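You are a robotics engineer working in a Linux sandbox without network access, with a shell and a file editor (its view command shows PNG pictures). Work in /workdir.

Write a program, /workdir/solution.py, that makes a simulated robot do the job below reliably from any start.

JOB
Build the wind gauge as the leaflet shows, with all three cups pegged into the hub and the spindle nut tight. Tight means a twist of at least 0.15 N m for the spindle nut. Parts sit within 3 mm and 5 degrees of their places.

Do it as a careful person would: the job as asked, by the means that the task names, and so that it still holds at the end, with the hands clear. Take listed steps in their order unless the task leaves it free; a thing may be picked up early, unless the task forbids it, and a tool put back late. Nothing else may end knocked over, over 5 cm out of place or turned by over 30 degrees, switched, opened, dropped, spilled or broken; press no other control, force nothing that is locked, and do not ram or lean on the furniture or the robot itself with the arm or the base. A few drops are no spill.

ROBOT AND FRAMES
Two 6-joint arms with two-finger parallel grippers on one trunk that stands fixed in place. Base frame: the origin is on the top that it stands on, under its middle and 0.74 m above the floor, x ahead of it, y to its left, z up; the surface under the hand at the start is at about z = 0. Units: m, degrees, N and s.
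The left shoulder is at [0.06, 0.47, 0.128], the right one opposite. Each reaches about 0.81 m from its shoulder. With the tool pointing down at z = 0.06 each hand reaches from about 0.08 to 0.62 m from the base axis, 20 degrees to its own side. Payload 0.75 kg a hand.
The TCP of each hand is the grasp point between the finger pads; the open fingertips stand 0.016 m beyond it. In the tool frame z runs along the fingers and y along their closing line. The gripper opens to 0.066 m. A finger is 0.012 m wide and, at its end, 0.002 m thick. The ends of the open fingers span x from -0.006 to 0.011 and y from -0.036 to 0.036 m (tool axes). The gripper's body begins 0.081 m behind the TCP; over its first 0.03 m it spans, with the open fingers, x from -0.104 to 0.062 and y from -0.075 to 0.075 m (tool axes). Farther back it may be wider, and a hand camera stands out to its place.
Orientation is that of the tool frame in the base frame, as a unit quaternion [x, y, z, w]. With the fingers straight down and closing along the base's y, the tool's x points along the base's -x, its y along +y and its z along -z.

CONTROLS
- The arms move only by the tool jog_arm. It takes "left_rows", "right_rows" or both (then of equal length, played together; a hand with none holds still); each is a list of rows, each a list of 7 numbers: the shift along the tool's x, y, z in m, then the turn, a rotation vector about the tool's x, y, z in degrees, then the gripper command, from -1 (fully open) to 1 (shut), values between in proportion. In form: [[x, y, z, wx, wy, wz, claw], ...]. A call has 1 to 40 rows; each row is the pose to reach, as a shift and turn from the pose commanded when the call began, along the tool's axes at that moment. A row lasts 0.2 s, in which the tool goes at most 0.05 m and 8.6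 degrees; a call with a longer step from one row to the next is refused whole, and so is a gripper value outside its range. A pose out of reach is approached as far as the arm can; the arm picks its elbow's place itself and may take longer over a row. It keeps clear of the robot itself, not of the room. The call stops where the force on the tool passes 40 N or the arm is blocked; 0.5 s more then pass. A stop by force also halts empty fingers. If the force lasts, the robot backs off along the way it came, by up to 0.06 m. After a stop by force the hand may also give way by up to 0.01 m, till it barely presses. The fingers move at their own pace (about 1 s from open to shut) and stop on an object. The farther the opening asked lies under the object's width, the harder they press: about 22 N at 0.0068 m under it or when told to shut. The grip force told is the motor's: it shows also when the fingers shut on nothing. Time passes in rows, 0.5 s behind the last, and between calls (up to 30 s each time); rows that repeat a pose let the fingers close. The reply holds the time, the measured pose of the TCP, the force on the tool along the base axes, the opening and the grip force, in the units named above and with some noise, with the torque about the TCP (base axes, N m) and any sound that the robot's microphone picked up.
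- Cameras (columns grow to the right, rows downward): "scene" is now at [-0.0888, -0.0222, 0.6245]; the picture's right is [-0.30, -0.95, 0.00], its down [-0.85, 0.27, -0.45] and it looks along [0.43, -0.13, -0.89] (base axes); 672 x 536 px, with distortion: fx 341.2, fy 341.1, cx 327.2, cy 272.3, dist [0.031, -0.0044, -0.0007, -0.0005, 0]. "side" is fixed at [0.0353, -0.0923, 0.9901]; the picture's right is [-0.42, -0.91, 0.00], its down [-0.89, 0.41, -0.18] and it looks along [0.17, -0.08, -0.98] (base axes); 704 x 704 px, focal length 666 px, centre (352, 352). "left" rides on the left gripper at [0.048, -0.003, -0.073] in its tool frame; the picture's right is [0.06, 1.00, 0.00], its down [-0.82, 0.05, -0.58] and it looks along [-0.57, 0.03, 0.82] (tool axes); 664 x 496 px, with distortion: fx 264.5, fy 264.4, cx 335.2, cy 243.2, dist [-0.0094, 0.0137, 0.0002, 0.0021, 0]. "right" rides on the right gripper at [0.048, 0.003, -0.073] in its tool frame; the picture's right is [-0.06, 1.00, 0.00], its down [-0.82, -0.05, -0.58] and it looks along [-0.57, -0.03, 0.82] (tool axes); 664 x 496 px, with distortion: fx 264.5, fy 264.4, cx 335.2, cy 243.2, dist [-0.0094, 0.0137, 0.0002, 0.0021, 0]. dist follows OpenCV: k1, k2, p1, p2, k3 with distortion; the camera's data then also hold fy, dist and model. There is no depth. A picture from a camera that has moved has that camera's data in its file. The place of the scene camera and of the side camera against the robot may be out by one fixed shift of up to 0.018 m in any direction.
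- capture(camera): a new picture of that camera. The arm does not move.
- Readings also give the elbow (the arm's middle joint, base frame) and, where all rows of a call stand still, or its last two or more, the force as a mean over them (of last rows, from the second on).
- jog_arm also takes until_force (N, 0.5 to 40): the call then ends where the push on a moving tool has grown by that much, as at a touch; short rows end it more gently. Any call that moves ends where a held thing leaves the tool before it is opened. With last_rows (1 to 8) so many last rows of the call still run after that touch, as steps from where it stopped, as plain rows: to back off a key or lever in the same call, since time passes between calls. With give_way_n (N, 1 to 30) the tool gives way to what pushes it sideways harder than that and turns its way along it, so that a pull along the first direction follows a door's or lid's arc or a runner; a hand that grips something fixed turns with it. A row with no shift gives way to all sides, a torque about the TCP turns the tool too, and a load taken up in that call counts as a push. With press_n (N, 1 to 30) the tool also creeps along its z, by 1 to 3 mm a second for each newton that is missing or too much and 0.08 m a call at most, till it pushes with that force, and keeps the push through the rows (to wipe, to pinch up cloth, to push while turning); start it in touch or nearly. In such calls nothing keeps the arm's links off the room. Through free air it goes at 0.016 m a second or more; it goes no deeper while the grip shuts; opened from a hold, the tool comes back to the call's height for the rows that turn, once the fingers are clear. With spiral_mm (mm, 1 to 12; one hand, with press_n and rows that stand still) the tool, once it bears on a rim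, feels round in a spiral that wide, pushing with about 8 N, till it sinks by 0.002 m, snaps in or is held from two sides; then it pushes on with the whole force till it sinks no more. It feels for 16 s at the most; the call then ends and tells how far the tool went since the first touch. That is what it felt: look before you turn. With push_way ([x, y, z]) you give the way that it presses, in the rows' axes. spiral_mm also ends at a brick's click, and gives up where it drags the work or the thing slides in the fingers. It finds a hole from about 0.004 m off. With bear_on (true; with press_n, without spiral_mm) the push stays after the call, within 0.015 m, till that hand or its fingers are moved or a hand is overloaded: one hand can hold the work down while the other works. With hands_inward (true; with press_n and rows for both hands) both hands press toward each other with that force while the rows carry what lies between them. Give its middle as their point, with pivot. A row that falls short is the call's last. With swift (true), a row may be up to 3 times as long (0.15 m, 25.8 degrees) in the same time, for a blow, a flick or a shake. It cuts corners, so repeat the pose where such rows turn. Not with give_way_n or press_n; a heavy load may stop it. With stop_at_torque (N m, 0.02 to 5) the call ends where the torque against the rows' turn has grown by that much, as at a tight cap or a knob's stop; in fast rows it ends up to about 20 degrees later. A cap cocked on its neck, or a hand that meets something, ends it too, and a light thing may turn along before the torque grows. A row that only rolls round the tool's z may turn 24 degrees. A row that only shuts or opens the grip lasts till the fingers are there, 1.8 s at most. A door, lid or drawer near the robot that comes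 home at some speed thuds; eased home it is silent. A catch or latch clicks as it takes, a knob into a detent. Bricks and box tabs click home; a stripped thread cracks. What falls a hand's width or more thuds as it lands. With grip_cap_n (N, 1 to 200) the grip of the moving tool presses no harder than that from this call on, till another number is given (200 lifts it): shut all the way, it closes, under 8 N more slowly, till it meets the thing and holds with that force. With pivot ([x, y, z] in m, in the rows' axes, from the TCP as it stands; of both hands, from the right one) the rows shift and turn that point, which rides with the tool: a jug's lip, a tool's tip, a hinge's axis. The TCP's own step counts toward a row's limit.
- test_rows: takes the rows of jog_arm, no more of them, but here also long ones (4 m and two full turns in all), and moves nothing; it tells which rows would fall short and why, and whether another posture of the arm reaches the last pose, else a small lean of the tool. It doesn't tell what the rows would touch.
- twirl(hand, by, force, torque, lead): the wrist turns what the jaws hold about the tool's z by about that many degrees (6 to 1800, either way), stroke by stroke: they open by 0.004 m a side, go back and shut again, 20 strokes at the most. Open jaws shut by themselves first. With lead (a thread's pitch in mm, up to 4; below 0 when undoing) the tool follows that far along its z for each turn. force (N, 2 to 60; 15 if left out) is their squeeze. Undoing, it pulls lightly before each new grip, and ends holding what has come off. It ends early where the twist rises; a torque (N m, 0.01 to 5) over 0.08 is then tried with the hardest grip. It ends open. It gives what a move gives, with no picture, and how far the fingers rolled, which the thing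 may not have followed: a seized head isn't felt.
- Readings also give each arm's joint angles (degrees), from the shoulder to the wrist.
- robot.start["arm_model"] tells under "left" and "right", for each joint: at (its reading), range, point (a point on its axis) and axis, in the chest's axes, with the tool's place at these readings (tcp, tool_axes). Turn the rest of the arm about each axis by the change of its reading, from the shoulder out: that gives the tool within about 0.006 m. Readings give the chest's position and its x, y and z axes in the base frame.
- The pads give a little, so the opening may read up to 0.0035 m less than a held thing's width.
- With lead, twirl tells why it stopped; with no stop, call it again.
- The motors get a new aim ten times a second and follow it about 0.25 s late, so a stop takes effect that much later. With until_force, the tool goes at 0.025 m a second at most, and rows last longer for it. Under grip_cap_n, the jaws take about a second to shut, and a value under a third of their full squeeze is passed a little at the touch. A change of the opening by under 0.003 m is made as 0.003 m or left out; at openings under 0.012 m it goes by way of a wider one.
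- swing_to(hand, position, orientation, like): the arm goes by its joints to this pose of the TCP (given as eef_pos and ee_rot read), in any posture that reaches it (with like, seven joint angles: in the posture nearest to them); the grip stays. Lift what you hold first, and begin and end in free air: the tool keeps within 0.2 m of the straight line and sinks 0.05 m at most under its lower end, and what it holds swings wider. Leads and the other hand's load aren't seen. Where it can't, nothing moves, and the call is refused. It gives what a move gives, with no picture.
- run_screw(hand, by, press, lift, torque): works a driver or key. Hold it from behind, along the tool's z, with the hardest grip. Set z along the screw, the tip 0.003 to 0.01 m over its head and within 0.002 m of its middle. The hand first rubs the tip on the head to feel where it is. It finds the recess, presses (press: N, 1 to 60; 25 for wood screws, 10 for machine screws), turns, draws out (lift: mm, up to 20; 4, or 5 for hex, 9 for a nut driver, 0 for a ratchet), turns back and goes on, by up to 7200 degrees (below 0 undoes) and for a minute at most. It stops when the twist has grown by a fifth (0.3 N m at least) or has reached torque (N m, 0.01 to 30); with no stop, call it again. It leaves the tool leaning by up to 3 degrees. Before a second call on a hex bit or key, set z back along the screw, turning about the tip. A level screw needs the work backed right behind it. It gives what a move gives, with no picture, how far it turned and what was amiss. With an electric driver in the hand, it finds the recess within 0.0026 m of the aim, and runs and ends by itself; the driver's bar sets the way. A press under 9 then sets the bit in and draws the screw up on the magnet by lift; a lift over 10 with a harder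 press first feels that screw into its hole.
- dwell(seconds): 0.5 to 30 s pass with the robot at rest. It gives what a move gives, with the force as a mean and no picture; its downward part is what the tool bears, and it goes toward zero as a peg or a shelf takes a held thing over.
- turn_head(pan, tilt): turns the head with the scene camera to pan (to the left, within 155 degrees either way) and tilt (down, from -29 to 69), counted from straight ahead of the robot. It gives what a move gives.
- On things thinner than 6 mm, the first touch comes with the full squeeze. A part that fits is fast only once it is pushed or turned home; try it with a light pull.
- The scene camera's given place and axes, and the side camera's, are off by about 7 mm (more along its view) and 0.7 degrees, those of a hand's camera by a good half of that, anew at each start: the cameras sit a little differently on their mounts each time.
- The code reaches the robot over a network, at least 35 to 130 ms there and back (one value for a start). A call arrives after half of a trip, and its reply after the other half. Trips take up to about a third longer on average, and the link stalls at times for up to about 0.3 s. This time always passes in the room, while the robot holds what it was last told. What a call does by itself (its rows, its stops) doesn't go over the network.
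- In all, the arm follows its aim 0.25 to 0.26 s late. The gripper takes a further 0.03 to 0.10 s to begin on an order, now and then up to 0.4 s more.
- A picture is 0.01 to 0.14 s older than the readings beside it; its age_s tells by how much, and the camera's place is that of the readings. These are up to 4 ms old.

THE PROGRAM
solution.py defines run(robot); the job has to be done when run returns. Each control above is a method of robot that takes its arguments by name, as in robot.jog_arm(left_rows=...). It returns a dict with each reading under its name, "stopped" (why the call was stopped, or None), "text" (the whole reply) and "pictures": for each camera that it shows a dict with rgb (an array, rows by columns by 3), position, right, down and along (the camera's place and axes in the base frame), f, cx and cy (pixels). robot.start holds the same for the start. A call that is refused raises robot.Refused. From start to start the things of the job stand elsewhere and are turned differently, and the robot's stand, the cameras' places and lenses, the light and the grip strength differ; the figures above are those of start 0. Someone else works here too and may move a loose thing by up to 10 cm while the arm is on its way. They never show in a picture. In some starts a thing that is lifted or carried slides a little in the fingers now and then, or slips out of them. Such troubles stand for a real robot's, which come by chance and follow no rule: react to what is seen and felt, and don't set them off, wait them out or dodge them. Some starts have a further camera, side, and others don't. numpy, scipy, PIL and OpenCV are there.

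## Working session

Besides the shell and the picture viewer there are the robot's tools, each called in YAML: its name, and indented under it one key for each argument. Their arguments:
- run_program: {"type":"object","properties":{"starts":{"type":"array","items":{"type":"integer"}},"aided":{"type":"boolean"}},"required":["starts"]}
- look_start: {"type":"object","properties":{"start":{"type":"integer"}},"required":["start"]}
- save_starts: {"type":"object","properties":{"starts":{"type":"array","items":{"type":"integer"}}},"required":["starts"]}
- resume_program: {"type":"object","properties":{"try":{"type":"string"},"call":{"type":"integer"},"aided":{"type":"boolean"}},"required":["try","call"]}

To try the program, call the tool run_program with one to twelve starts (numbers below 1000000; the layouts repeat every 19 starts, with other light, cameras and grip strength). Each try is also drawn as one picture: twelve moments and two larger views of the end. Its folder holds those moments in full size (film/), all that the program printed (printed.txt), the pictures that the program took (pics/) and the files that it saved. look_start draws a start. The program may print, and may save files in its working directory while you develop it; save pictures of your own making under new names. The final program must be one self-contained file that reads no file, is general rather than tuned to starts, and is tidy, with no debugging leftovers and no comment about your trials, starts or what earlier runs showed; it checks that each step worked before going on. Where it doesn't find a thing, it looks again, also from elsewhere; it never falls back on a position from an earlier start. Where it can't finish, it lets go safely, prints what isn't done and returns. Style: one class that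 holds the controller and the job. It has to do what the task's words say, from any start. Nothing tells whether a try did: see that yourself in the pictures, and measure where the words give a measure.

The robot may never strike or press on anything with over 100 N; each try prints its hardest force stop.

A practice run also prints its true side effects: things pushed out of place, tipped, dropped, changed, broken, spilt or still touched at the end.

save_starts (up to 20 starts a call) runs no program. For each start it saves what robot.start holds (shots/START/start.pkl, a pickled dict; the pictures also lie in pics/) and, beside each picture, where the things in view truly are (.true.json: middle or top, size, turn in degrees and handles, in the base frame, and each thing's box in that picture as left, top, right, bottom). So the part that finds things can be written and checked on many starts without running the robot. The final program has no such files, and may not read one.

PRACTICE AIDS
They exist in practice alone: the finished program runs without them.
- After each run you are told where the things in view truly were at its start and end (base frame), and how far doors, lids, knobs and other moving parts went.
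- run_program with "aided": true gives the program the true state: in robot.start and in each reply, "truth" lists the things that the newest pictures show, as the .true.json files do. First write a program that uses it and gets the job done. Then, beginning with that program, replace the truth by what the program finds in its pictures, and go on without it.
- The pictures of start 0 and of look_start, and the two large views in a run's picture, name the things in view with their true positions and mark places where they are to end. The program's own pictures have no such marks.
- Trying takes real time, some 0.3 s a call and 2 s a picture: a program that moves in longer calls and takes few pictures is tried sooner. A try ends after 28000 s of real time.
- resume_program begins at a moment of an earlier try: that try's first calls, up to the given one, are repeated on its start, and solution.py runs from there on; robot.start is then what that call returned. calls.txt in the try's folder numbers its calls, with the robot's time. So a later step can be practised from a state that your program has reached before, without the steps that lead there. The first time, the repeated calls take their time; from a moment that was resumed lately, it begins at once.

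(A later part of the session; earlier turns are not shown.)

```bash
cd /workdir && cat vis.py && cat parts.py && cat fitfinger_model.py
```

```text
from geo import *
from types import SimpleNamespace as Record
from scipy.ndimage import map_coordinates

def ring(r, z, n=48):
    a = (np.arange(n) + 0.5) * 2 * np.pi / n
    r = r / np.sqrt(np.cos(np.pi / n))
    return np.column_stack([r * np.cos(a), r * np.sin(a), np.full(n, float(z))])

def lathe(*profile, n=48):
    return np.vstack([ring(r, z, n) for r, z in profile])

def box(xs, ys, zs):
    return np.array([[x, y, z] for x in xs for y in ys for z in zs], float)

def make_shape(pieces, marks=()):
    """pieces: (points in mm, colour) of convex solids; marks: (closed loop, normal of its face, colour or None)."""
    V, E, N, sharp, colours, planes = [], [], [], [], [], []
    base = 0
    for points, colour in pieces:
        hull = ConvexHull(points * 1e-3)
        n = hull.equations[:, :3]
        planes.append(np.unique(hull.equations.round(6), axis=0))
        for i, (face, others) in enumerate(zip(hull.simplices, hull.neighbors)):
            for j, k in enumerate(others):
                if k > i and n[i] @ n[k] < 0.99999 and colour:
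                    E.append(np.delete(face, j) + base)
                    N.append((n[i], n[k]))
                    sharp.append(n[i] @ n[k] < 0.8)
                    colours.append(colour)
        V.append(points)
        base += len(points)
    for loop, normal, colour in marks:
        for i in range(len(loop)):
            E.append((base + i, base + (i + 1) % len(loop)))
            N.append((normal, normal))
            sharp.append(True)
            colours.append(colour or '')
        V.append(loop)
        base += len(loop)
    return Record(V=np.vstack(V) * 1e-3, E=np.array(E), N=np.array(N, float), sharp=np.array(sharp), colours=np.array(colours), planes=planes)

def hits(shape, eye, P, grow=0.0, upto=1.0):
    out = np.zeros(len(P), bool)
    for planes in shape.planes:
        rate = (P - eye) @ planes[:, :3].T
        t = (grow - planes[:, :3] @ eye - planes[:, 3]) / np.where(np.abs(rate) < 1e-12, 1e-12, rate)
        enter = np.where(rate < 0, t, 0).max(1, initial=0)
        out |= enter < np.where(rate >= 0, t, upto).min(1, initial=upto)
    return out

def soft(x, at, width):
    return 1 / (1 + np.exp(np.clip((at - x) / width, -30, 30)))

def make_view(pic):
    rgb = pic['rgb'].astype(np.float32)
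    a, b = np.log((rgb[..., 0] + 6) / (rgb[..., 1] + 6)), np.log((rgb[..., 1] + 6) / (rgb[..., 2] + 6))
    wood = (a > 0.12) & (a < 0.5) & (b > 0.25) & (b < 0.7) & (rgb[..., 1] > 70)
    if wood.mean() > 0.03:
        rgb = rgb * (np.float32([168, 124, 80]) / np.median(rgb[wood], axis=0))
    T = pose(Rotation.from_matrix(np.column_stack([pic['right'], pic['down'], pic['along']])).as_matrix(), pic['position'])
    K = np.array([[pic['f'], 0, pic['cx'] - 0.5], [0, pic.get('fy', pic['f']), pic['cy'] - 0.5], [0, 0, 1.0]])
    return Record(rgb=rgb, T=T, K=K, dist=np.array(pic.get('dist', np.zeros(5)), float))

def likeness(rgb, colour):
    r, g, b = np.moveaxis(np.log(np.maximum(rgb, 0) + 6), -1, 0)
    top = rgb.max(-1)
    if colour == 'red':
        return soft(r - g - 0.7 * (g - b), 0.27, 0.04)
    if colour == 'green':
        return soft(g - r, 0.08, 0.04) * soft(g - b, 0.02, 0.03)
    if colour == 'white':
        return soft(b - r, -0.4, 0.04) * soft(top, 95, 8) * soft(r - g, -0.12, 0.03)
    if colour == 'black':
        return soft(-top, -80, 8) * soft(b - r, -0.45, 0.06) * soft(r - g, -0.2, 0.04)
    return np.full(top.shape, 0.5)

def project(view, P):
    z = np.maximum(P[..., 2], 1e-4)
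    x, y = P[..., 0] / z, P[..., 1] / z
    k1, k2, p1, p2, k3 = view.dist
    r2 = np.minimum(x * x + y * y, 3.0)
    k = 1 + r2 * (k1 + r2 * (k2 + r2 * k3))
    xd = x * k + 2 * p1 * x * y + p2 * (r2 + 2 * x * x)
    yd = y * k + p1 * (r2 + 2 * y * y) + 2 * p2 * x * y
    return np.stack([view.K[0, 0] * xd + view.K[0, 2], view.K[1, 1] * yd + view.K[1, 2]], -1)

def rays(view, uv):
    xy = cv2.undistortPoints(np.asarray(uv, float).reshape(-1, 1, 2), view.K, view.dist).reshape(-1, 2)
    return np.column_stack([xy, np.ones(len(xy))])

def outline(view, shape, T, blockers=(), spacing=3.0):
    """Points on the edges that a camera sees of a shape whose pose in the camera's frame is T."""
    eye = inv(T)[:3, 3]
    A, B = shape.V[shape.E[:, 0]], shape.V[shape.E[:, 1]]
    facing = np.einsum('ijk,ik->ij', shape.N, eye - A) > 0
    rim = facing[:, 0] != facing[:, 1]
    e = np.flatnonzero((rim | shape.sharp & facing[:, 0]) & (apply(T, A)[:, 2] > 0.01) & (apply(T, B)[:, 2] > 0.01))
    length = np.minimum(np.linalg.norm(project(view, apply(T, A[e])) - project(view, apply(T, B[e])), axis=1), 900)
    ends = np.cumsum(length)
    s = np.arange(spacing / 2, ends[-1] if len(e) else 0, spacing)
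    i = np.searchsorted(ends, s)
    t, e = 1 - (ends[i] - s) / length[i], e[i]
    P = A[e] + t[:, None] * (B[e] - A[e])
    side = unit(np.cross(B[e] - A[e], P - eye))
    side *= np.where(np.sum(side * shape.N[e].sum(1), 1) * rim[e] < 0, -1, 1)[:, None]
    pixel = (np.linalg.norm(P - eye, axis=1) / view.K[0, 0])[:, None]
    uv = project(view, apply(T, P))
    h, w = view.rgb.shape[:2]
    ok = (uv.min(1) > 4) & (uv[:, 0] < w - 5) & (uv[:, 1] < h - 5) & ~hits(shape, eye, P, -1e-4)
    ok &= np.minimum(t, 1 - t) * length[i] > 1.5 * (length[i] > 12)
    for other, To, grow in blockers:
        M = inv(To) @ T
        ok &= ~hits(other, apply(M, eye), apply(M, P - 1.5 * grow * unit(P - eye)), grow)
    e, t, P, side, pixel, uv = e[ok], t[ok], P[ok], side[ok], pixel[ok], uv[ok]
    along = unit(project(view, apply(T, P + 1e-5 * unit(B[e] - A[e]))) - uv)
    n = along[:, ::-1] * [1, -1]
    n *= np.sign(np.sum(n * (project(view, apply(T, P + 1e-5 * side)) - uv), 1))[:, None]
    outer = rim[e] & ~hits(shape, eye, P + 2 * pixel * side, upto=9.0)
    mark = np.all(shape.N[e, 0] == shape.N[e, 1], 1) & (shape.colours[e] != '')
    return Record(P=P, uv=uv, n=n, e=e, t=t, outer=outer | mark, colours=shape.colours[e])

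def find_edges(view, line, reach):
    """How far along its normal each outline point finds its edge, and how clear that is."""
    s = np.arange(-reach - 3, reach + 3.1, 0.5)
    at = line.uv[:, None] + s[:, None] * line.n[:, None]
    sideways = line.n[:, None, ::-1] * [1, -1]
    c = 0
    for k in (-1, 0, 1):
        p = (at + k * sideways).astype(np.float32)
        c = c + cv2.remap(view.rgb, p[..., 0], p[..., 1], cv2.INTER_LINEAR, borderMode=cv2.BORDER_REPLICATE) / 3
    step = np.zeros(c.shape[:2])
    step[:, 2:-2] = np.linalg.norm(c[:, 4:] - c[:, :-4], axis=2)
    fine = np.zeros(c.shape[:2])
    fine[:, 1:-1] = np.linalg.norm(c[:, 2:] - c[:, :-2], axis=2)
    step = (step + fine) / 2
    fits = np.full(step.shape, 0.5)
    for colour in set(line.colours[line.outer]) - {'steel'}:
        m = line.outer & (line.colours == colour)
        like = likeness(c[m], colour)
        fits[m] = np.roll(like, 4, 1) * (1 - 0.8 * np.roll(like, -4, 1))
    peak = (step >= np.roll(step, 1, 1)) & (step > np.roll(step, -1, 1)) & (np.abs(s) <= reach)
    clear = fits * step / (step + 25) * peak * (step > 5)
    best = np.argmax(clear * np.exp(-0.7 * (s / reach) ** 2), 1).clip(1, len(s) - 2)
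    rows = np.arange(len(best))
    a, b, d = step[rows, best - 1], step[rows, best], step[rows, best + 1]
    return s[best] + 0.25 * (d - a) / np.maximum(2 * b - a - d, 1e-6), clear[rows, best]

def draw(view, items, scale=3, crop=None):
    im = np.clip(255 * (np.maximum(view.rgb[..., ::-1], 0) / 255) ** 0.7, 0, 255).astype(np.uint8)
    uv = np.vstack([l.uv for l in items])
    if crop is None:
        crop = np.r_[np.maximum(uv.min(0) - 20, 0), uv.max(0) + 20].astype(int)
    im = np.ascontiguousarray(im[crop[1]:crop[3], crop[0]:crop[2]])
    if scale > 20: scale = scale / max(im.shape[:2])
    im = cv2.resize(im, None, fx=scale, fy=scale, interpolation=cv2.INTER_CUBIC)
    for l in items:
        for p, o in zip(l.uv, l.outer):
            cv2.circle(im, tuple((((p - crop[:2] + 0.5) * scale - 0.5) * 16).astype(int)), 16, (0, 255, 255) if o else (255, 255, 0), -1, cv2.LINE_AA, 4)
    return im
from vis import *
def bowl(R, n=40, m=10):
    return np.vstack([ring(R*np.cos(a), -R*np.sin(a), n) for a in np.arange(m)*np.pi/2/m]+[[[0,0,-R]]])
def rect(x0,x1,w,z): return np.array([[x0,-w,z],[x1,-w,z],[x1,w,z],[x0,w,z]],float)
def foot(p):
    hb,hd,rc0,rc1,z1,rs,z2,z3,ri,rp,z4,rt,R,zt=p
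    return [(lathe((R,0),(R,hb),(rc0+4,hd),n=72),'green'),(lathe((rc0,hd),(rc1,z1),n=32),'green'),(lathe((rc1,z1),(rs,z2),(rs,z3)),'green'),
            (lathe((rp,z3-5),(rp,z4),n=24),'steel'),(lathe((rt,z4),(rt,zt),n=16),'steel')],[(ring(ri,z3),Z,None)]
def hub(p):
    t,x0,x1,w,h,rb,ri,m0,m1,mw,R,H=p
    Rs=[about(Z,a) for a in (0,120,240)]
    return [(lathe((R,0),(R,t)),'black'),(lathe((rb,t),(rb,H),n=32),'black')]+[(box((x0,x1),(-w,w),(t,h))@R.T,'black') for R in Rs],[(ring(ri,H,24),Z,None)]+[(rect(m0,m1,mw,h)@R.T,Z,None) for R in Rs]
def cup(p):
    px,py,ph,ay,za0,za1,xb,yb,zb,R,ri,ch,zc=p
    B=lambda P: P@about(X,-90).T+[xb,yb,zb]
    return [(np.vstack([box((-px,px),(-py,py),(zc,ph)),box((-px+ch,px-ch),(-py+ch,py-ch),(0,))]),'red'),(box((px,xb-R+1),(-ay,ay),(za0,za1)),'red'),(B(bowl(R)),'red')],[(B(ring(ri,0,40)),Y,None)]
def cap(p):
    R,H,ri,H2=p
    return [(lathe((R,0),(R,H),(ri+3,H2)),'white')],[(ring(ri,H2,24)[::-1],Z,None)]
def nut(p):
    R,H,ri=p
    return [(lathe((R,0),(R,H),n=32),'black')],[(ring(ri,H,16),Z,None)]
def bearing(p):
    R,H,r1,r2,ri=p
    return [(lathe((R,0),(R,H),n=32),'steel')],[(ring(r1,H,32)[::-1],Z,'red'),(ring(r2,H,32),Z,'red')]
builders=dict(foot=foot,hub=hub,cup=cup,cap=cap,nut=nut,bearing=bearing)
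start=dict(foot=[10.2,18.5,14.6,11.9,66.3,19.9,74.3,82.8,15.5,5,135.8,2.6,65,151],hub=[3,8.5,26.9,9.3,20.5,10.4,5.3,11.4,25,6.3,29,30.5],cup=[6,6,24,3.9,16.2,24,72.6,0,20,25,22.7,1,1.5],cap=[28,7,5.4,12],nut=[12.8,14,3.2],bearing=[15,14,12.6,7.7,5.4])
from vis import *
tip=np.array([[-1.4,-.24,16.4],[8.1,.12,17.3],[-1.4,1.8,16.4],[8.1,1.7,17.3],[-23.6,5.9,-45],[20.9,5.9,-45],[-23.6,28.1,-45],[20.9,28.1,-45]])
FINGER=make_shape([(tip,'black'),(box((-5,26),(7,31),(-70,-33)),None),(box((-28,20),(6.,31),(-90,-43)),None)])
def finger_blockers(T,w,grow=0.0008):
    return [(FINGER,T@S@pose(None,Y*w/2),grow) for S in (np.eye(4),np.diag([1.,-1,1,1]))]
```

View /workdir/start0/pics/000_scene.png

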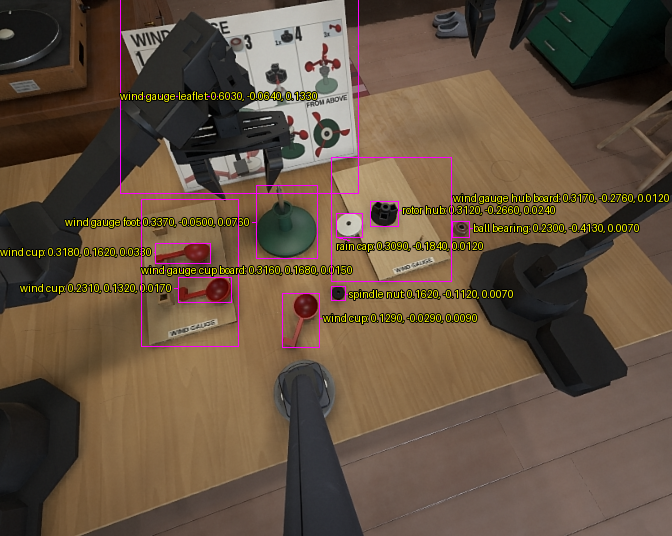

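```bash
cd /workdir && cat ba.py && cat fitparts.py && cat t3.py && cat solution.py && python3 -c "
import pickle;print(pickle.load(open('p2.pkl','rb')))"
```

```text
"""Offline bundle adjustment. vars: name -> np array (pose increments or shape parameters)."""
from vis import *
def se(x): return pose(turn(x[3:6]),x[:3])
def verts(builder,p):
    pieces,marks=builder(p)
    return np.vstack([a for a,_ in pieces]+[a for a,_,_ in marks])*1e-3
def adjust(vars,sig,obs,builders,reaches,verbose=True,mean=None,inner=2.6):
    """obs: (view, shape name, Tfun(vars), deps, blockers(vars, shapes))"""
    names=[k for k in vars if k in sig]; idx={};n=0
    for k in names: idx[k]=slice(n,n+len(vars[k])); n+=len(vars[k])
    mean=mean or {k:vars[k].copy() for k in names}
    for reach in reaches:
        shapes={k:make_shape(*b(vars[k])) for k,b in builders.items()}
        dV={}
        for k,b in builders.items():
            if k in sig:
                dV[k]=[(verts(b,vars[k]+1e-2*e)-shapes[k].V)/1e-2 for e in np.eye(len(vars[k]))]
        rows=[];stats=[]
        for view,k,Tf,deps,bl in obs:
            T=Tf(vars); S=shapes[k]
            line=outline(view,S,T,bl(vars,shapes) if bl else ())
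            if len(line.P)<5: stats.append((0,0,0)); continue
            off,clear=find_edges(view,line,reach)
            if reach>inner: clear=clear*line.outer
            f=lambda T,P: np.sum((project(view,apply(T,P))-line.uv)*line.n,1)
            J=[];cols=[]
            for d in deps:
                if d not in sig: continue
                for i in range(len(vars[d])):
                    old=vars[d][i]; vars[d][i]+=1e-6; J.append(f(Tf(vars),line.P)/1e-6); vars[d][i]=old; cols.append(idx[d].start+i)
            for i,D in enumerate(dV.get(k,[])):
                dP=D[S.E[line.e,0]]*(1-line.t[:,None])+D[S.E[line.e,1]]*line.t[:,None]
                J.append(f(T,line.P+1e-3*dP)/1e-3); cols.append(idx[k].start+i)
            rows.append((np.array(J).T,np.array(cols),off,clear))
            good=(np.abs(off)<1)&(clear>0.15)
            stats.append((line.outer.sum(),good[line.outer].mean() if line.outer.any() else 0,np.sqrt(np.mean(off[good]**2)) if good.any() else 0))
        x=np.zeros(n)
        for it in range(5):
            H=np.zeros((n,n));g=np.zeros(n)
            for k in names:
                w=1/np.broadcast_to(sig[k],vars[k].shape)**2; H[idx[k],idx[k]]+=np.diag(w); g[idx[k]]+=w*(mean[k]-vars[k])
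            c=max(0.4,reach*0.6**(it+1))
            for J,cols,off,clear in rows:
                r=off-J@x[cols]; w=clear/(1+(r/c)**2)**2/max(1,reach/2)**2
                H[np.ix_(cols,cols)]+=J.T@(J*w[:,None]); g[cols]+=J.T@(w*off)
            x=np.linalg.solve(H,g)
        for k in names: vars[k]=vars[k]+x[idx[k]]
        st=np.array(stats)
        if verbose: print('reach',reach,'good',st[st[:,0]>0,1].mean().round(3),'rms',st[st[:,0]>0,2].mean().round(3))
    return st,{k:make_shape(*b(vars[k])) for k,b in builders.items()}
from ba import *
from parts import *
from fitfinger_model import FINGER,finger_blockers
import pickle,sys,json
from mont import mont
np.set_printoptions(precision=2,suppress=True,linewidth=200)
M=pickle.load(open('mount.pkl','rb')); FF=pickle.load(open('fingerfit.pkl','rb'))
NAMES={'wind gauge foot':'foot','rotor hub':'hub','wind cup':'cup','rain cap':'cap','spindle nut':'nut','ball bearing':'bearing'}
def true_pose(th,shape):
    R=about(Z,th['yaw'])
    if th['name']=='wind cup' and th['tilt']>45:
        ext=th['foot_top_z'][1]-th['foot_top_z'][0]
        a=min(np.arange(0,30,0.2),key=lambda a:abs(0.104*np.sin(np.radians(a))+0.031*np.cos(np.radians(a))-ext))
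        R=R@about(Y,-a)@about(X,th['tilt'])
    c=(shape.V.min(0)+shape.V.max(0))/2
    if th['name']=='rotor hub': c[:2]=0
    return pose(R,th['centre']-R@c)
def things(s):
    d={}
    for c in ['scene','side','left','right']:
        for th in json.load(open(f'shots/{s}/pics/000_{c}.true.json'))['things']:
            if th['name'] in NAMES: d[(th['name'],tuple(th['centre']))]=th
    return list(d.values())
def build(starts,params,close=True):
    vars={k:np.array(v,float) for k,v in params.items()}; sig={}
    shapes={k:make_shape(*b(vars[k])) for k,b in builders.items()}
    obs=[];shots=[]
    for s in starts:
        objs=[]
        for i,th in enumerate(things(s)):
            k=NAMES[th['name']]; key=('o',s,i); vars[key]=np.zeros(6)
            sig[key]=np.array([4e-4]*3+[0.002,0.002,0.007])
            if k=='foot': sig[key]=np.array([2e-4]*2+[1e-5]*4)
            if k=='cup': sig[key]=np.array([2e-3]*3+[0.05]*3)
            if k=='cap' and th['tilt']: sig[key]=np.array([1e-3]*3+[0.2]*3)
            objs.append((k,key,true_pose(th,shapes[k])))
        pics=[(h,r,c) for h,T,r,c in pickle.load(open(f'runs/004_start{s}/log.pkl','rb'))]
        if s==0 and close:
            for tag,r in pickle.load(open('runs/003_start0/log.pkl','rb')):
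                if tag=='cap': pics.append((list(r['pictures'])[0],last,r))
                else: last=r
        for j,(h,r,c) in enumerate(pics):
            v=make_view(c['pictures'][h]); tool=v.T@inv(M[h]); mount=M[h]@se(FF[(s,h)])
            key=('c',s,j); vars[key]=np.zeros(6); sig[key]=np.array([0.008]*3+[0.06]*3)
            cam=lambda V,tool=tool,key=key,mount=mount: inv(tool@se(V[key])@mount)
            shots.append((s,j,h,r,tool,v,len(obs),len(objs)))
            for k,ok,T0 in objs:
                def bl(V,S,cam=cam,mount=mount,ok=ok,objs=objs):
                    C=cam(V)
                    return finger_blockers(inv(mount),0.066)+[(S[k2],C@T2@se(V[o2]),0.001) for k2,o2,T2 in objs if o2!=ok and k2=='foot']
                obs.append((v,k,lambda V,cam=cam,ok=ok,T0=T0: cam(V)@T0@se(V[ok]),[key,ok],bl))
    return vars,sig,obs,shots
def show(vars,shapes,obs,shot,only=None,scale=1.0):
    ls=[outline(o[0],shapes[o[1]],o[2](vars),o[4](vars,shapes)) for o in obs[shot[6]:shot[6]+shot[7]] if only in (None,o[1])]
    ls=[l for l in ls if len(l.P)]
    if only: return draw(shot[5],[max(ls,key=lambda l:len(l.P))],scale)
    return draw(shot[5],ls,scale,np.array([0,0,664,496]))
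if __name__=='__main__':
    vars,sig,obs,shots=build([0],start)
    st,shapes=adjust(vars,sig,obs,builders,[30,25,20,12,8])
    pickle.dump(vars,open('p0.pkl','wb'))
    mont([show(vars,shapes,obs,shots[i]) for i in (0,9,17,21,40,45)],'v/a.png',3)
from geo import *
import pickle
from scipy.optimize import least_squares
np.set_printoptions(precision=2,suppress=True,linewidth=200)
data=pickle.load(open('camerr.pkl','rb'))
AX=[2,1,1,2,1,2]
def grav(h,q):
    L=links(h,q)
    masses=[(1,[0.02,0,0.2],0.8),(2,[0,0,0.11],0.32),(3,[0,0,0.25],0.41),(4,[0,0,0.04],0.12),(5,[-0.01,0,0.09],0.55)]
    tau=np.zeros(6)
    for i,c,m in masses:
        p=apply(L[i],c)
        for j in range(i+1): tau[j]+=np.cross(p-L[j][:3,3],[0,0,-9.81*m])@L[j][:3,AX[j]]
    return tau
for s in (0,4,5):
  for h in SIDE:
    D=[d for d in data if d[0]==s and d[2]==h and d[6]>200 and d[7]>0.7]
    Q=[to_canon(h,d[3][h+'_joint angles']) for d in D]; G=[grav(h,q) for q in Q]
    raw=np.array([np.r_[1000*(d[5]-d[4])[:3,3],np.degrees(rotvec(d[5][:3,:3]@d[4][:3,:3].T))] for d in D])
    def res(x):
        out=[]
        for d,q,g in zip(D,Q,G):
            dq=np.radians(x[:6]+x[6:12]*g)
            P=d[4]@inv(links(h,q)[-1])@links(h,q+dq)[-1]@pose(turn(np.radians(x[15:18])),x[12:15]*1e-3)
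            out.append(np.r_[1000*(d[5]-P)[:3,3],np.degrees(rotvec(d[5][:3,:3]@P[:3,:3].T))*4])
        return np.r_[np.ravel(out),x[:6]*0.1,x[6:12]*0.5,x[12:15]*0.3,x[15:]*2]
    f=least_squares(res,np.zeros(18),loss='soft_l1')
    r=f.fun[:-18].reshape(-1,6)*[1,1,1,.25,.25,.25]
    print(s,h,len(D),'raw mean',raw.mean(0),'sd',raw.std(0),'\n    off',f.x[:6],'c',f.x[6:12],'mount',f.x[12:],'\n    res',np.sqrt((r**2).mean(0)))
import numpy as np, cv2
from scipy.spatial import ConvexHull
from scipy.spatial.transform import Rotation

X, Y, Z = np.eye(3)
SIDE = {'left': -1, 'right': 1}
UPPER, FORE, HAND = np.array([0.0595, 0, 0.3]), 0.3, 0.1997
LIMITS = np.radians([[-175, 175], [-104, 70], [2, 178], [-175, 175], [-105, 126], [-175, 175]])

def unit(v):
    v = np.asarray(v, float)
    return v / np.maximum(np.linalg.norm(v, axis=-1, keepdims=True), 1e-12)

def turn(vec):
    return cv2.Rodrigues(np.asarray(vec, float))[0]

def about(axis, deg):
    return turn(np.asarray(axis, float) * np.radians(deg))

def rotvec(R):
    return Rotation.from_matrix(R[:3, :3]).as_rotvec()

def pose(R=None, p=(0, 0, 0)):
    T = np.eye(4)
    if R is not None:
        T[:3, :3] = R
    T[:3, 3] = p
    return T

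def inv(T):
    return pose(T[:3, :3].T, -T[:3, :3].T @ T[:3, 3])

def apply(T, P):
    return np.asarray(P, float) @ T[:3, :3].T + T[:3, 3]

def down(yaw=0, pitch=0):
    return about(Z, yaw) @ about(Y, pitch) @ np.diag([-1., 1, -1])

def shoulder(hand):
    return np.array([0.06, -0.47 * SIDE[hand], 0.128])

def links(hand, q):
    """Frames after each of the six joints, and the tool's."""
    T = pose(turn(Z * q[0]), shoulder(hand))
    out = [T]
    for axis, a, step in ((Y, q[1], 0 * Z), (Y, q[2], UPPER), (Z, q[3], 0 * Z), (Y, q[4], FORE * Z), (Z, q[5], 0 * Z)):
        T = T @ pose(turn(axis * a), step)
        out.append(T)
    return out + [T @ pose(None, HAND * Z)]

def postures(hand, T):
    w = T[:3, 3] - HAND * T[:3, 2] - shoulder(hand)
    a, d = np.linalg.norm(UPPER), np.linalg.norm(w)
    if d > a + FORE - 1e-4 or d < 0.1:
        return []
    bend = np.arccos((d * d - a * a - FORE ** 2) / (2 * a * FORE))
    off = np.arctan2(UPPER[0], UPPER[2])
    q0 = np.arctan2(w[1], w[0])
    q1 = np.arctan2(np.hypot(w[0], w[1]), w[2]) - np.arctan2(FORE * np.sin(bend), a + FORE * np.cos(bend)) - off
    q2 = bend + off
    W = (turn(Z * q0) @ turn(Y * (q1 + q2))).T @ T[:3, :3]
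    out = []
    for s in (1, -1):
        q = np.array([q0, q1, q2, np.arctan2(s * W[1, 2], s * W[0, 2]), s * np.arccos(np.clip(W[2, 2], -1, 1)), np.arctan2(s * W[2, 1], -s * W[2, 0])])
        if np.all(q > LIMITS[:, 0]) and np.all(q < LIMITS[:, 1]):
            out.append(q)
    return out

def to_canon(hand, angles):
    s = SIDE[hand]
    return np.radians(np.array(angles)[[0, 1, 3, 4, 5, 6]] * [s, 1, 1, s, 1, s])

def from_canon(hand, q):
    s = SIDE[hand]
    return [float(v) for v in np.insert(np.degrees(q) * [s, 1, 1, s, 1, s], 2, 0)]
import pickle
def level(heading, roll):
    z = about(Z, heading) @ X
    y = Z * roll
    return np.column_stack([np.cross(y, z), y, z])
def run(robot):
    log = []
    rng = np.random.default_rng(0)
    for T in ({'right': pose(down(50), [0.337, -0.1, 0.2]), 'left': pose(level(-60, -1), [0.3, 0.15, 0.16])}, {'right': pose(down(0), [0.25, -0.25, 0.12]), 'left': pose(down(-60, -30), [0.33, 0.05, 0.2])}):
        cmd = {}
        for h in ('right', 'left'):
            q = min(postures(h, T[h]), key=lambda q: abs(q[3]))
            r = robot.swing_to(hand=h, position=list(T[h][:3, 3]), orientation=list(Rotation.from_matrix(T[h][:3, :3]).as_quat()), like=from_canon(h, q))
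            cmd[h] = T[h].copy()
        log.append(('swing', dict(cmd), r))
        for i in range(45):
            rows = {}
            for h in SIDE:
                s = [0, 0.001, 0.003, 0.008][i % 4] if i > 4 else 0
                new = cmd[h].copy()
                new[:3, 3] += rng.normal(size=3) * s - 0.3 * (s > 0.005) * (cmd[h] - T[h])[:3, 3]
                new[:3, :3] = turn(rng.normal(size=3) * s * 3) @ new[:3, :3]
                D = inv(cmd[h]) @ new
                rows[h + '_rows'] = [[*map(float, D[:3, 3]), *map(float, np.degrees(rotvec(D))), -1]] * 2
                cmd[h] = new
            r = robot.jog_arm(**rows)
            log.append(('jog', dict(cmd), r))
    pickle.dump(log, open('log.pkl', 'wb'))
{'foot': array([ 10.26605204,  19.11725022,  14.6146819 ,  11.92863058,
        66.33041716,  19.91639194,  74.35939609,  82.88492208,
        15.3831808 ,   4.97683463, 135.7442184 ,   2.60480973,
        64.99395425, 150.99994438]), 'hub': array([ 2.59579119,  8.35284688, 26.90630399,  9.30601298, 20.19436051,
       10.36146164,  5.23554577, 11.43178592, 24.9997734 ,  6.21111107,
       28.74693479, 29.88458659]), 'cup': array([ 6.02224798e+00,  6.00225938e+00,  2.46946614e+01,  3.81720202e+00,
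        1.73254058e+01,  2.45352965e+01,  7.25908308e+01, -7.23899047e-02,
        2.08669421e+01,  2.49455084e+01,  2.26719477e+01,  1.54108971e+00,
        1.39200491e+00]), 'cap': array([28.06642693,  7.76564909,  5.15314863, 11.80482133]), 'nut': array([12.76802933, 13.01572685,  3.21293618]), 'bearing': array([14.98046717, 13.41217643, 12.59013063,  7.72637302,  5.4       ]), ('o', 0, 0): array([-2.83940476e-05, -4.98148064e-05, -1.71604693e-04,  1.15319736e-04,
        1.53610670e-04,  1.31242654e-04]), ('o', 0, 1): array([-7.95197020e-05, -8.01299172e-06, -8.37334028e-04,  1.21541320e-04,
       -6.57336207e-04,  8.48346651e-03]), ('o', 0, 2): array([-1.88730132e-04, -1.18942396e-03, -3.12686168e-04,  5.04805771e-05,
        6.90032879e-03,  5.38166493e-03]), ('o', 0, 3): array([-0.00028779, -0.00015793, -0.00223216,  0.02400143,  0.00362352,
        0.00386677]), ('o', 0, 4): array([-0.00078247, -0.00141448, -0.0003575 , -0.00032309,  0.00137808,
        0.00658148]), ('o', 0, 5): array([-0.00086814,  0.00035154, -0.00112106,  0.03799539,  0.20795678,
        0.00352767]), ('o', 0, 6): array([-1.32398793e-04, -1.49253164e-04, -1.41795782e-04,  4.90444467e-05,
        1.13842797e-04,  7.75614238e-05]), ('o', 0, 7): array([ 9.38455068e-06, -3.77526781e-05,  1.07162455e-06, -3.93860508e-08,
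       -1.25469045e-07,  1.67967422e-10]), ('c', 0, 0): array([-0.0005719 , -0.00333551,  0.00148621,  0.02143068,  0.00187291,
        0.00769837]), ('c', 0, 1): array([ 0.00182877, -0.00287046,  0.00163145,  0.01246192,  0.01631263,
        0.00759134]), ('c', 0, 2): array([ 0.00294722, -0.00072981,  0.00143006, -0.00436565,  0.02164792,
        0.00785102]), ('c', 0, 3): array([ 0.00265901,  0.00148147,  0.00153635, -0.0185659 ,  0.01177336,
        0.00796394]), ('c', 0, 4): array([ 0.00055325,  0.00320102,  0.00156102, -0.02346782, -0.00512043,
        0.00793839]), ('c', 0, 5): array([ 0.00324036, -0.00082839,  0.00154781, -0.0042604 ,  0.021151  ,
        0.00776214]), ('c', 0, 6): array([-0.00060934, -0.00338164,  0.00162455,  0.02165944,  0.00184212,
        0.00755272]), ('c', 0, 7): array([-0.00280314, -0.00176556,  0.00161301,  0.01800526, -0.01464789,
        0.00831215]), ('c', 0, 8): array([ 0.00226212, -0.00388131,  0.00162494,  0.01483027,  0.01608951,
        0.00633617]), ('c', 0, 9): array([-0.00135381, -0.00489714,  0.00194104,  0.02265528, -0.00218651,
        0.00587396]), ('c', 0, 10): array([-0.00375118, -0.003442  ,  0.00297978,  0.0179511 , -0.01694916,
        0.0066557 ]), ('c', 0, 11): array([ 0.00336466, -0.00403559,  0.00128529,  0.0100939 ,  0.01815471,
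        0.00498224]), ('c', 0, 12): array([ 3.89238849e-03, -9.09535905e-05,  6.44995407e-04, -9.69726912e-03,
        1.66642282e-02,  5.89678459e-03]), ('c', 0, 13): array([ 0.00376553, -0.00164122,  0.00065555, -0.00470047,  0.01871401,
        0.00551338]), ('c', 0, 14): array([ 2.38157071e-03,  1.86908822e-03, -3.43356736e-05, -1.65647771e-02,
        9.44652654e-03,  6.65990603e-03]), ('c', 0, 15): array([ 0.00265731, -0.00103499,  0.00096311, -0.00565746,  0.02024792,
        0.00818742]), ('c', 0, 16): array([ 0.00415551,  0.00056897,  0.000445  , -0.01250006,  0.01482942,
        0.00600628]), ('c', 0, 17): array([-0.00084542, -0.00435115, -0.00023355,  0.02632072, -0.00179953,
        0.00298233]), ('c', 0, 18): array([-0.00124099, -0.00480706, -0.00101834,  0.02088496, -0.00087133,
        0.00409156]), ('c', 0, 19): array([ 0.0012576 ,  0.00512727, -0.00018795, -0.02482766, -0.010406  ,
        0.00297093]), ('c', 0, 20): array([ 0.00295603, -0.00339893,  0.00149709,  0.0103708 ,  0.01803187,
        0.00696799]), ('c', 0, 21): array([ 0.00365824,  0.00080307,  0.00038485,  0.02560572,  0.00552884,
       -0.00059851]), ('c', 0, 22): array([ 0.00334406,  0.00065107,  0.0004943 ,  0.0251075 ,  0.00700786,
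       -0.00320269]), ('c', 0, 23): array([ 0.00308823, -0.00101465,  0.00059949,  0.02507505, -0.00990538,
       -0.00207223]), ('c', 0, 24): array([ 0.00315675,  0.00118393,  0.00075261,  0.01999426,  0.01355804,
       -0.00474193]), ('c', 0, 25): array([ 0.00179436,  0.0039837 ,  0.00032969,  0.00440379,  0.02157929,
       -0.00428173]), ('c', 0, 26): array([-2.12642209e-03,  3.95674224e-03, -2.41361019e-06, -1.30157294e-02,
        1.44343319e-02, -3.20031729e-03]), ('c', 0, 27): array([ 0.0027901 ,  0.00327607,  0.00064177,  0.01304588,  0.01817232,
       -0.00443549]), ('c', 0, 28): array([ 0.00290932,  0.00372047,  0.0008843 ,  0.00959129,  0.02007662,
       -0.00744564]), ('c', 0, 29): array([ 0.00387944,  0.00447578,  0.00104132,  0.00639577,  0.01902263,
       -0.00993303]), ('c', 0, 30): array([-0.00558422,  0.00455017,  0.00099923, -0.02281647, -0.02380736,
       -0.0031722 ]), ('c', 0, 31): array([ 0.00298193,  0.00105236,  0.00149338, -0.00099218, -0.00087184,
       -0.00369854]), ('c', 0, 32): array([ 0.00600158, -0.00482754,  0.00103629,  0.02463934,  0.00651105,
       -0.00738781]), ('c', 0, 33): array([ 3.60203741e-03, -6.16943760e-03, -6.94420247e-05,  1.13812538e-02,
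        1.28974242e-02,  6.89845147e-03]), ('c', 0, 34): array([ 0.00264959,  0.00329824, -0.00011107,  0.01260121,  0.01944813,
       -0.00082014]), ('c', 0, 35): array([0., 0., 0., 0., 0., 0.]), ('c', 0, 36): array([0., 0., 0., 0., 0., 0.]), ('c', 0, 37): array([0., 0., 0., 0., 0., 0.]), ('c', 0, 38): array([-0.00041763,  0.00327256,  0.00037299, -0.00594635,  0.01855362,
       -0.00395163]), ('c', 0, 39): array([-0.00299055, -0.00044698,  0.00025191, -0.01941139, -0.01174485,
       -0.00452249]), ('c', 0, 40): array([ 0.00371402,  0.00036031,  0.00054339,  0.02359726,  0.0066659 ,
       -0.00430855]), ('c', 0, 41): array([ 0.00398621,  0.00111127,  0.00052154,  0.02070149,  0.01058284,
       -0.00469089]), ('c', 0, 42): array([-0.00105667,  0.00360358,  0.00047986, -0.01139328,  0.01680734,
       -0.00463714]), ('c', 0, 43): array([-7.27529489e-05, -3.96813942e-03,  4.16526074e-04,  1.89783876e-02,
        8.09512937e-03,  5.16855809e-03]), ('c', 0, 44): array([ 7.95912453e-06, -3.99983749e-03, -3.02811915e-05,  1.65319805e-02,
        8.84266239e-03,  8.67982243e-03]), ('c', 0, 45): array([-6.35292127e-05, -4.87943602e-03,  1.12055607e-03,  2.07798266e-02,
        6.75265379e-03,  5.11998108e-03]), ('c', 0, 46): array([-0.00166429, -0.00573816,  0.00204763,  0.02398129, -0.00433222,
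        0.00594635]), ('c', 0, 47): array([ 6.40876865e-04, -3.65373705e-03, -2.27779080e-05,  5.07320289e-03,
        7.14033341e-03,  3.19425447e-03]), ('c', 0, 48): array([-0.00044505, -0.00322485,  0.0015534 ,  0.0214894 ,  0.00138075,
        0.00768117]), ('c', 0, 49): array([ 0.00412487, -0.00054043,  0.00132463, -0.00475127,  0.02088371,
        0.0073409 ]), ('c', 0, 50): array([ 0.00408648,  0.00035044,  0.00057649, -0.01286589,  0.01534747,
        0.00617207]), ('o', 4, 0): array([ 8.42725476e-05,  8.38362895e-05,  1.16996525e-04, -1.77626009e-04,
        1.14980206e-05, -8.05568905e-05]), ('o', 4, 1): array([ 2.19628860e-04,  2.63715533e-06, -7.40944358e-04,  5.85715614e-05,
       -1.03153606e-04, -3.17358954e-04]), ('o', 4, 2): array([-0.00068895, -0.00124973, -0.00121091, -0.00199262, -0.00467874,
        0.00413147]), ('o', 4, 3): array([-0.00083853,  0.00051601, -0.00218838,  0.02197432,  0.00435894,
       -0.00297332]), ('o', 4, 4): array([ 1.38236196e-04, -1.73600124e-03,  8.81727689e-07,  1.09963064e-02,
        4.34156052e-03,  6.92248233e-03]), ('o', 4, 5): array([ 2.51644580e-05, -1.17543189e-04, -5.64583159e-04, -4.86939027e-04,
        1.23630861e-04, -8.66535746e-05]), ('o', 4, 6): array([ 1.87352554e-05,  4.20092952e-06, -1.24946067e-04, -5.77948649e-05,
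        6.26824454e-05,  3.57416246e-05]), ('o', 4, 7): array([-1.01981398e-04, -4.49154276e-05,  9.96653097e-07, -1.89621156e-08,
       -1.14456488e-07, -6.72263470e-10]), ('c', 4, 0): array([-0.00082442, -0.00123618, -0.00090909,  0.01280153, -0.01298808,
        0.0069569 ]), ('c', 4, 1): array([ 0.00063041, -0.00173332, -0.00083467,  0.01538446, -0.00253962,
        0.00694894]), ('c', 4, 2): array([ 0.00151462, -0.00104643, -0.00085854,  0.00942981,  0.00882582,
        0.00666781]), ('c', 4, 3): array([ 0.00178001,  0.00013486, -0.00062844, -0.00139305,  0.01263146,
        0.00693059]), ('c', 4, 4): array([ 0.0012008 ,  0.00085406, -0.00077172, -0.01431475,  0.00617053,
        0.00736706]), ('c', 4, 5): array([ 0.00155535, -0.00108265, -0.0009171 ,  0.00897045,  0.00937213,
        0.00667442]), ('c', 4, 6): array([-0.00086045, -0.00131027, -0.00077548,  0.01286941, -0.01357629,
        0.00714754]), ('c', 4, 7): array([-1.24802676e-03,  4.98363243e-05, -9.37053173e-04,  3.10002535e-03,
       -2.05781748e-02,  6.93016013e-03]), ('c', 4, 8): array([ 0.00050586, -0.00217727, -0.00088697,  0.01616443, -0.00229922,
        0.00458164]), ('c', 4, 9): array([-0.00052007, -0.00151376, -0.00074797,  0.00802058, -0.01515791,
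        0.00060559]), ('c', 4, 10): array([-0.00068831, -0.00061141, -0.00092663, -0.00031294, -0.0196393 ,
        0.00323964]), ('c', 4, 11): array([ 8.59088188e-04, -1.95698886e-03, -7.98544638e-04,  1.42360015e-02,
        1.68875671e-03, -4.71152116e-05]), ('c', 4, 12): array([ 0.00216073, -0.00078332, -0.00050774,  0.00523685,  0.01319329,
       -0.00049999]), ('c', 4, 13): array([ 0.00206415, -0.00116903, -0.00023332,  0.01048944,  0.0114905 ,
        0.00092856]), ('c', 4, 14): array([ 0.00183962,  0.00043142, -0.00064873, -0.00519643,  0.01436009,
        0.00235263]), ('c', 4, 15): array([ 0.00166815, -0.00162701, -0.00132181,  0.0099305 ,  0.01044574,
        0.00930975]), ('c', 4, 16): array([ 2.36355881e-03,  5.86334542e-04, -5.69457244e-05, -2.18860108e-03,
        1.06925907e-02, -1.79155924e-03]), ('c', 4, 17): array([ 0.00437926, -0.00137104, -0.00015247,  0.00996197,  0.01654424,
        0.00445508]), ('c', 4, 18): array([ 0.0043433 , -0.00106162, -0.00114602,  0.00645448,  0.01855432,
        0.00907021]), ('c', 4, 19): array([-0.00449886,  0.0009506 , -0.00031798, -0.00585514, -0.02491686,
        0.00903536]), ('c', 4, 20): array([ 0.00097176, -0.00244288, -0.00106634,  0.01488891,  0.00013394,
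        0.00587138]), ('c', 4, 21): array([-0.00037276,  0.00223351,  0.0015273 , -0.0275823 ,  0.03543616,
        0.03306438]), ('c', 4, 22): array([-3.04140985e-05,  2.29645629e-03,  2.26679832e-03, -2.62393316e-02,
        3.34008320e-02,  4.63787470e-02]), ('c', 4, 23): array([1.07169150e-03, 1.61059564e-03, 1.72755459e-03, 5.90422719e-05,
       4.82461567e-02, 3.94739219e-02]), ('c', 4, 24): array([-0.00017738,  0.00346835,  0.00220297, -0.0346001 ,  0.01617056,
        0.05406334]), ('c', 4, 25): array([-0.00222607,  0.00144439,  0.00314338, -0.0368902 , -0.01457068,
        0.04789913]), ('c', 4, 26): array([-0.00244551, -0.00096463,  0.00364032, -0.01043144, -0.04501586,
        0.04616695]), ('c', 4, 27): array([-0.00096309,  0.00102425,  0.00301732, -0.03938475,  0.00459557,
        0.04802916]), ('c', 4, 28): array([-2.22413355e-06, -1.05905443e-03,  3.94000150e-03, -2.79389996e-02,
        3.81341659e-03,  6.13524759e-02]), ('c', 4, 29): array([ 0.00040949,  0.0010752 ,  0.00373705,  0.04364854, -0.00032714,
        0.06105299]), ('c', 4, 30): array([ 0.00121838, -0.00319789,  0.00327855, -0.01081447,  0.002912  ,
        0.07397553]), ('c', 4, 31): array([ 0.00505689,  0.00538246,  0.00710733, -0.00647656,  0.05764715,
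        0.0113581 ]), ('c', 4, 32): array([ 0.00311961,  0.00183082, -0.00284204, -0.01473989,  0.0090311 ,
       -0.02204038]), ('c', 4, 33): array([-0.00586878, -0.00176506, -0.00142419,  0.00391217, -0.04486908,
        0.02604391]), ('c', 4, 34): array([-0.01034626,  0.00011733, -0.00174051,  0.01488415, -0.04392216,
        0.04533958]), ('c', 4, 35): array([-0.00212317,  0.00100588,  0.00245627, -0.04255607,  0.00266451,
        0.03112105]), ('o', 5, 0): array([ 2.81975581e-04,  1.99570795e-04, -5.25178110e-04, -7.83255241e-05,
        4.64123347e-05, -9.81142876e-05]), ('o', 5, 1): array([ 2.71393388e-04, -1.49265823e-05, -7.74148702e-04,  2.11369259e-04,
       -1.59062136e-04,  3.42229600e-04]), ('o', 5, 2): array([ 0.00238913,  0.00344647, -0.00179442,  0.0041971 , -0.04482567,
       -0.11814918]), ('o', 5, 3): array([-9.31212443e-04,  5.96318310e-05, -2.27131662e-03,  2.05717665e-02,
        4.42461561e-03,  4.35118193e-03]), ('o', 5, 4): array([-0.00140709, -0.00210505, -0.00090942, -0.00280405, -0.00802609,
        0.00975001]), ('o', 5, 5): array([-0.00019866,  0.00033157, -0.00102629, -0.00012535, -0.00050807,
       -0.00010308]), ('o', 5, 6): array([ 2.49109997e-05, -6.75353352e-05, -9.58582327e-05, -1.98274334e-05,
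        2.82531409e-05, -2.28360442e-05]), ('o', 5, 7): array([ 9.41577554e-05, -5.04382682e-05,  1.55771033e-06,  1.48727046e-08,
       -1.00582571e-07, -1.31347578e-10]), ('c', 5, 0): array([-0.0014061 ,  0.00192009,  0.00160503,  0.03319036, -0.04766932,
        0.04451557]), ('c', 5, 1): array([-0.00229242,  0.00039823,  0.00192348,  0.05601492, -0.00946091,
        0.04432393]), ('c', 5, 2): array([-0.00189179, -0.00119964,  0.00175711,  0.04597365,  0.03602931,
        0.04488672]), ('c', 5, 3): array([-0.00042063, -0.00216747,  0.00178019,  0.0063664 ,  0.05869619,
        0.04490932]), ('c', 5, 4): array([ 0.00135671, -0.00197685,  0.00200082, -0.03969882,  0.04788389,
        0.04485175]), ('c', 5, 5): array([-0.00181379, -0.00124999,  0.00174872,  0.04488287,  0.03607225,
        0.04497492]), ('c', 5, 6): array([-0.00121975,  0.00189172,  0.00165276,  0.03356746, -0.04835498,
        0.04469307]), ('c', 5, 7): array([ 0.00042438,  0.00232723,  0.00179222, -0.0106422 , -0.05946711,
        0.04448176]), ('c', 5, 8): array([-0.00358734, -0.00196597,  0.00114376,  0.05464296, -0.01508102,
        0.03435614]), ('c', 5, 9): array([-0.0021028 ,  0.00165187,  0.00212659,  0.02015159, -0.05142146,
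        0.02359564]), ('c', 5, 10): array([ 0.00031162,  0.00239507,  0.00241084, -0.01362895, -0.05832351,
        0.0308733 ]), ('c', 5, 11): array([-0.00266479, -0.00254495,  0.00112368,  0.05187508, -0.00570776,
        0.01553295]), ('c', 5, 12): array([ 0.00037021, -0.00238697,  0.00068804,  0.03075338,  0.0451767 ,
        0.01653036]), ('c', 5, 13): array([ 8.12573249e-04, -4.89937681e-03,  8.17386319e-05,  4.40560687e-02,
        3.19098234e-02,  1.84948355e-02]), ('c', 5, 14): array([ 0.00068072, -0.00110753,  0.0002815 , -0.00430029,  0.05895857,
        0.02366097]), ('c', 5, 15): array([-0.00166934, -0.00238803, -0.00181666,  0.04823867,  0.03708239,
        0.05740404]), ('c', 5, 16): array([0.0018062 , 0.00283881, 0.00517177, 0.00646996, 0.04269409,
       0.00378643]), ('c', 5, 17): array([ 0.00063315, -0.00189421, -0.00013301,  0.01228475, -0.00199564,
        0.00305451]), ('c', 5, 18): array([-0.00160178,  0.0031909 ,  0.00115877, -0.02097327, -0.00831095,
        0.03137866]), ('c', 5, 19): array([0.00089012, 0.00226734, 0.00021793, 0.03160628, 0.00945441,
       0.0208509 ]), ('c', 5, 20): array([-0.00310933, -0.00279557,  0.00100514,  0.05577192, -0.00433695,
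        0.0378766 ]), ('c', 5, 21): array([ 0.00507855,  0.00437827, -0.00148478, -0.01086033,  0.04636593,
        0.05408897]), ('c', 5, 22): array([ 0.00324212,  0.00371784, -0.00095369, -0.0091225 ,  0.04426285,
        0.06811626]), ('c', 5, 23): array([ 0.0039305 ,  0.00077928, -0.0003584 ,  0.02348395,  0.04502655,
        0.06432173]), ('c', 5, 24): array([ 0.00242481,  0.00655803, -0.00144242, -0.02397993,  0.03202074,
        0.07214087]), ('c', 5, 25): array([-0.0016347 ,  0.00593964, -0.00226855, -0.03833657,  0.00238401,
        0.06868129]), ('c', 5, 26): array([-0.00504944,  0.00248332, -0.00305808, -0.02520632, -0.03133118,
        0.06623475]), ('c', 5, 27): array([ 0.00069348,  0.00579489, -0.00120804, -0.03042824,  0.02158584,
        0.06734675]), ('c', 5, 28): array([ 0.0003973 ,  0.00308304, -0.00033051, -0.02213653,  0.0217151 ,
        0.07535407]), ('c', 5, 29): array([ 1.45281266e-05, -3.35615833e-03, -4.45891917e-04,  3.01075790e-02,
       -2.07854915e-02,  7.55731507e-02]), ('c', 5, 30): array([-0.00020594,  0.00258888,  0.00089025, -0.01133112,  0.01868768,
        0.08190105]), ('c', 5, 31): array([ 0.00269375,  0.00336023,  0.00220114, -0.02862427,  0.07745403,
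        0.0219881 ]), ('c', 5, 32): array([ 0.00319488,  0.00332526, -0.00265178, -0.02577499,  0.01035656,
       -0.00064556]), ('c', 5, 33): array([-0.01256182, -0.00220342,  0.00342867,  0.02113683, -0.05928002,
        0.05413059]), ('c', 5, 34): array([-0.00349805,  0.00124853,  0.00163468,  0.00339723, -0.00039883,
       -0.02325236]), ('c', 5, 35): array([ 0.00109781,  0.00766893, -0.00264633, -0.03665564,  0.01943011,
        0.05064941])}
```

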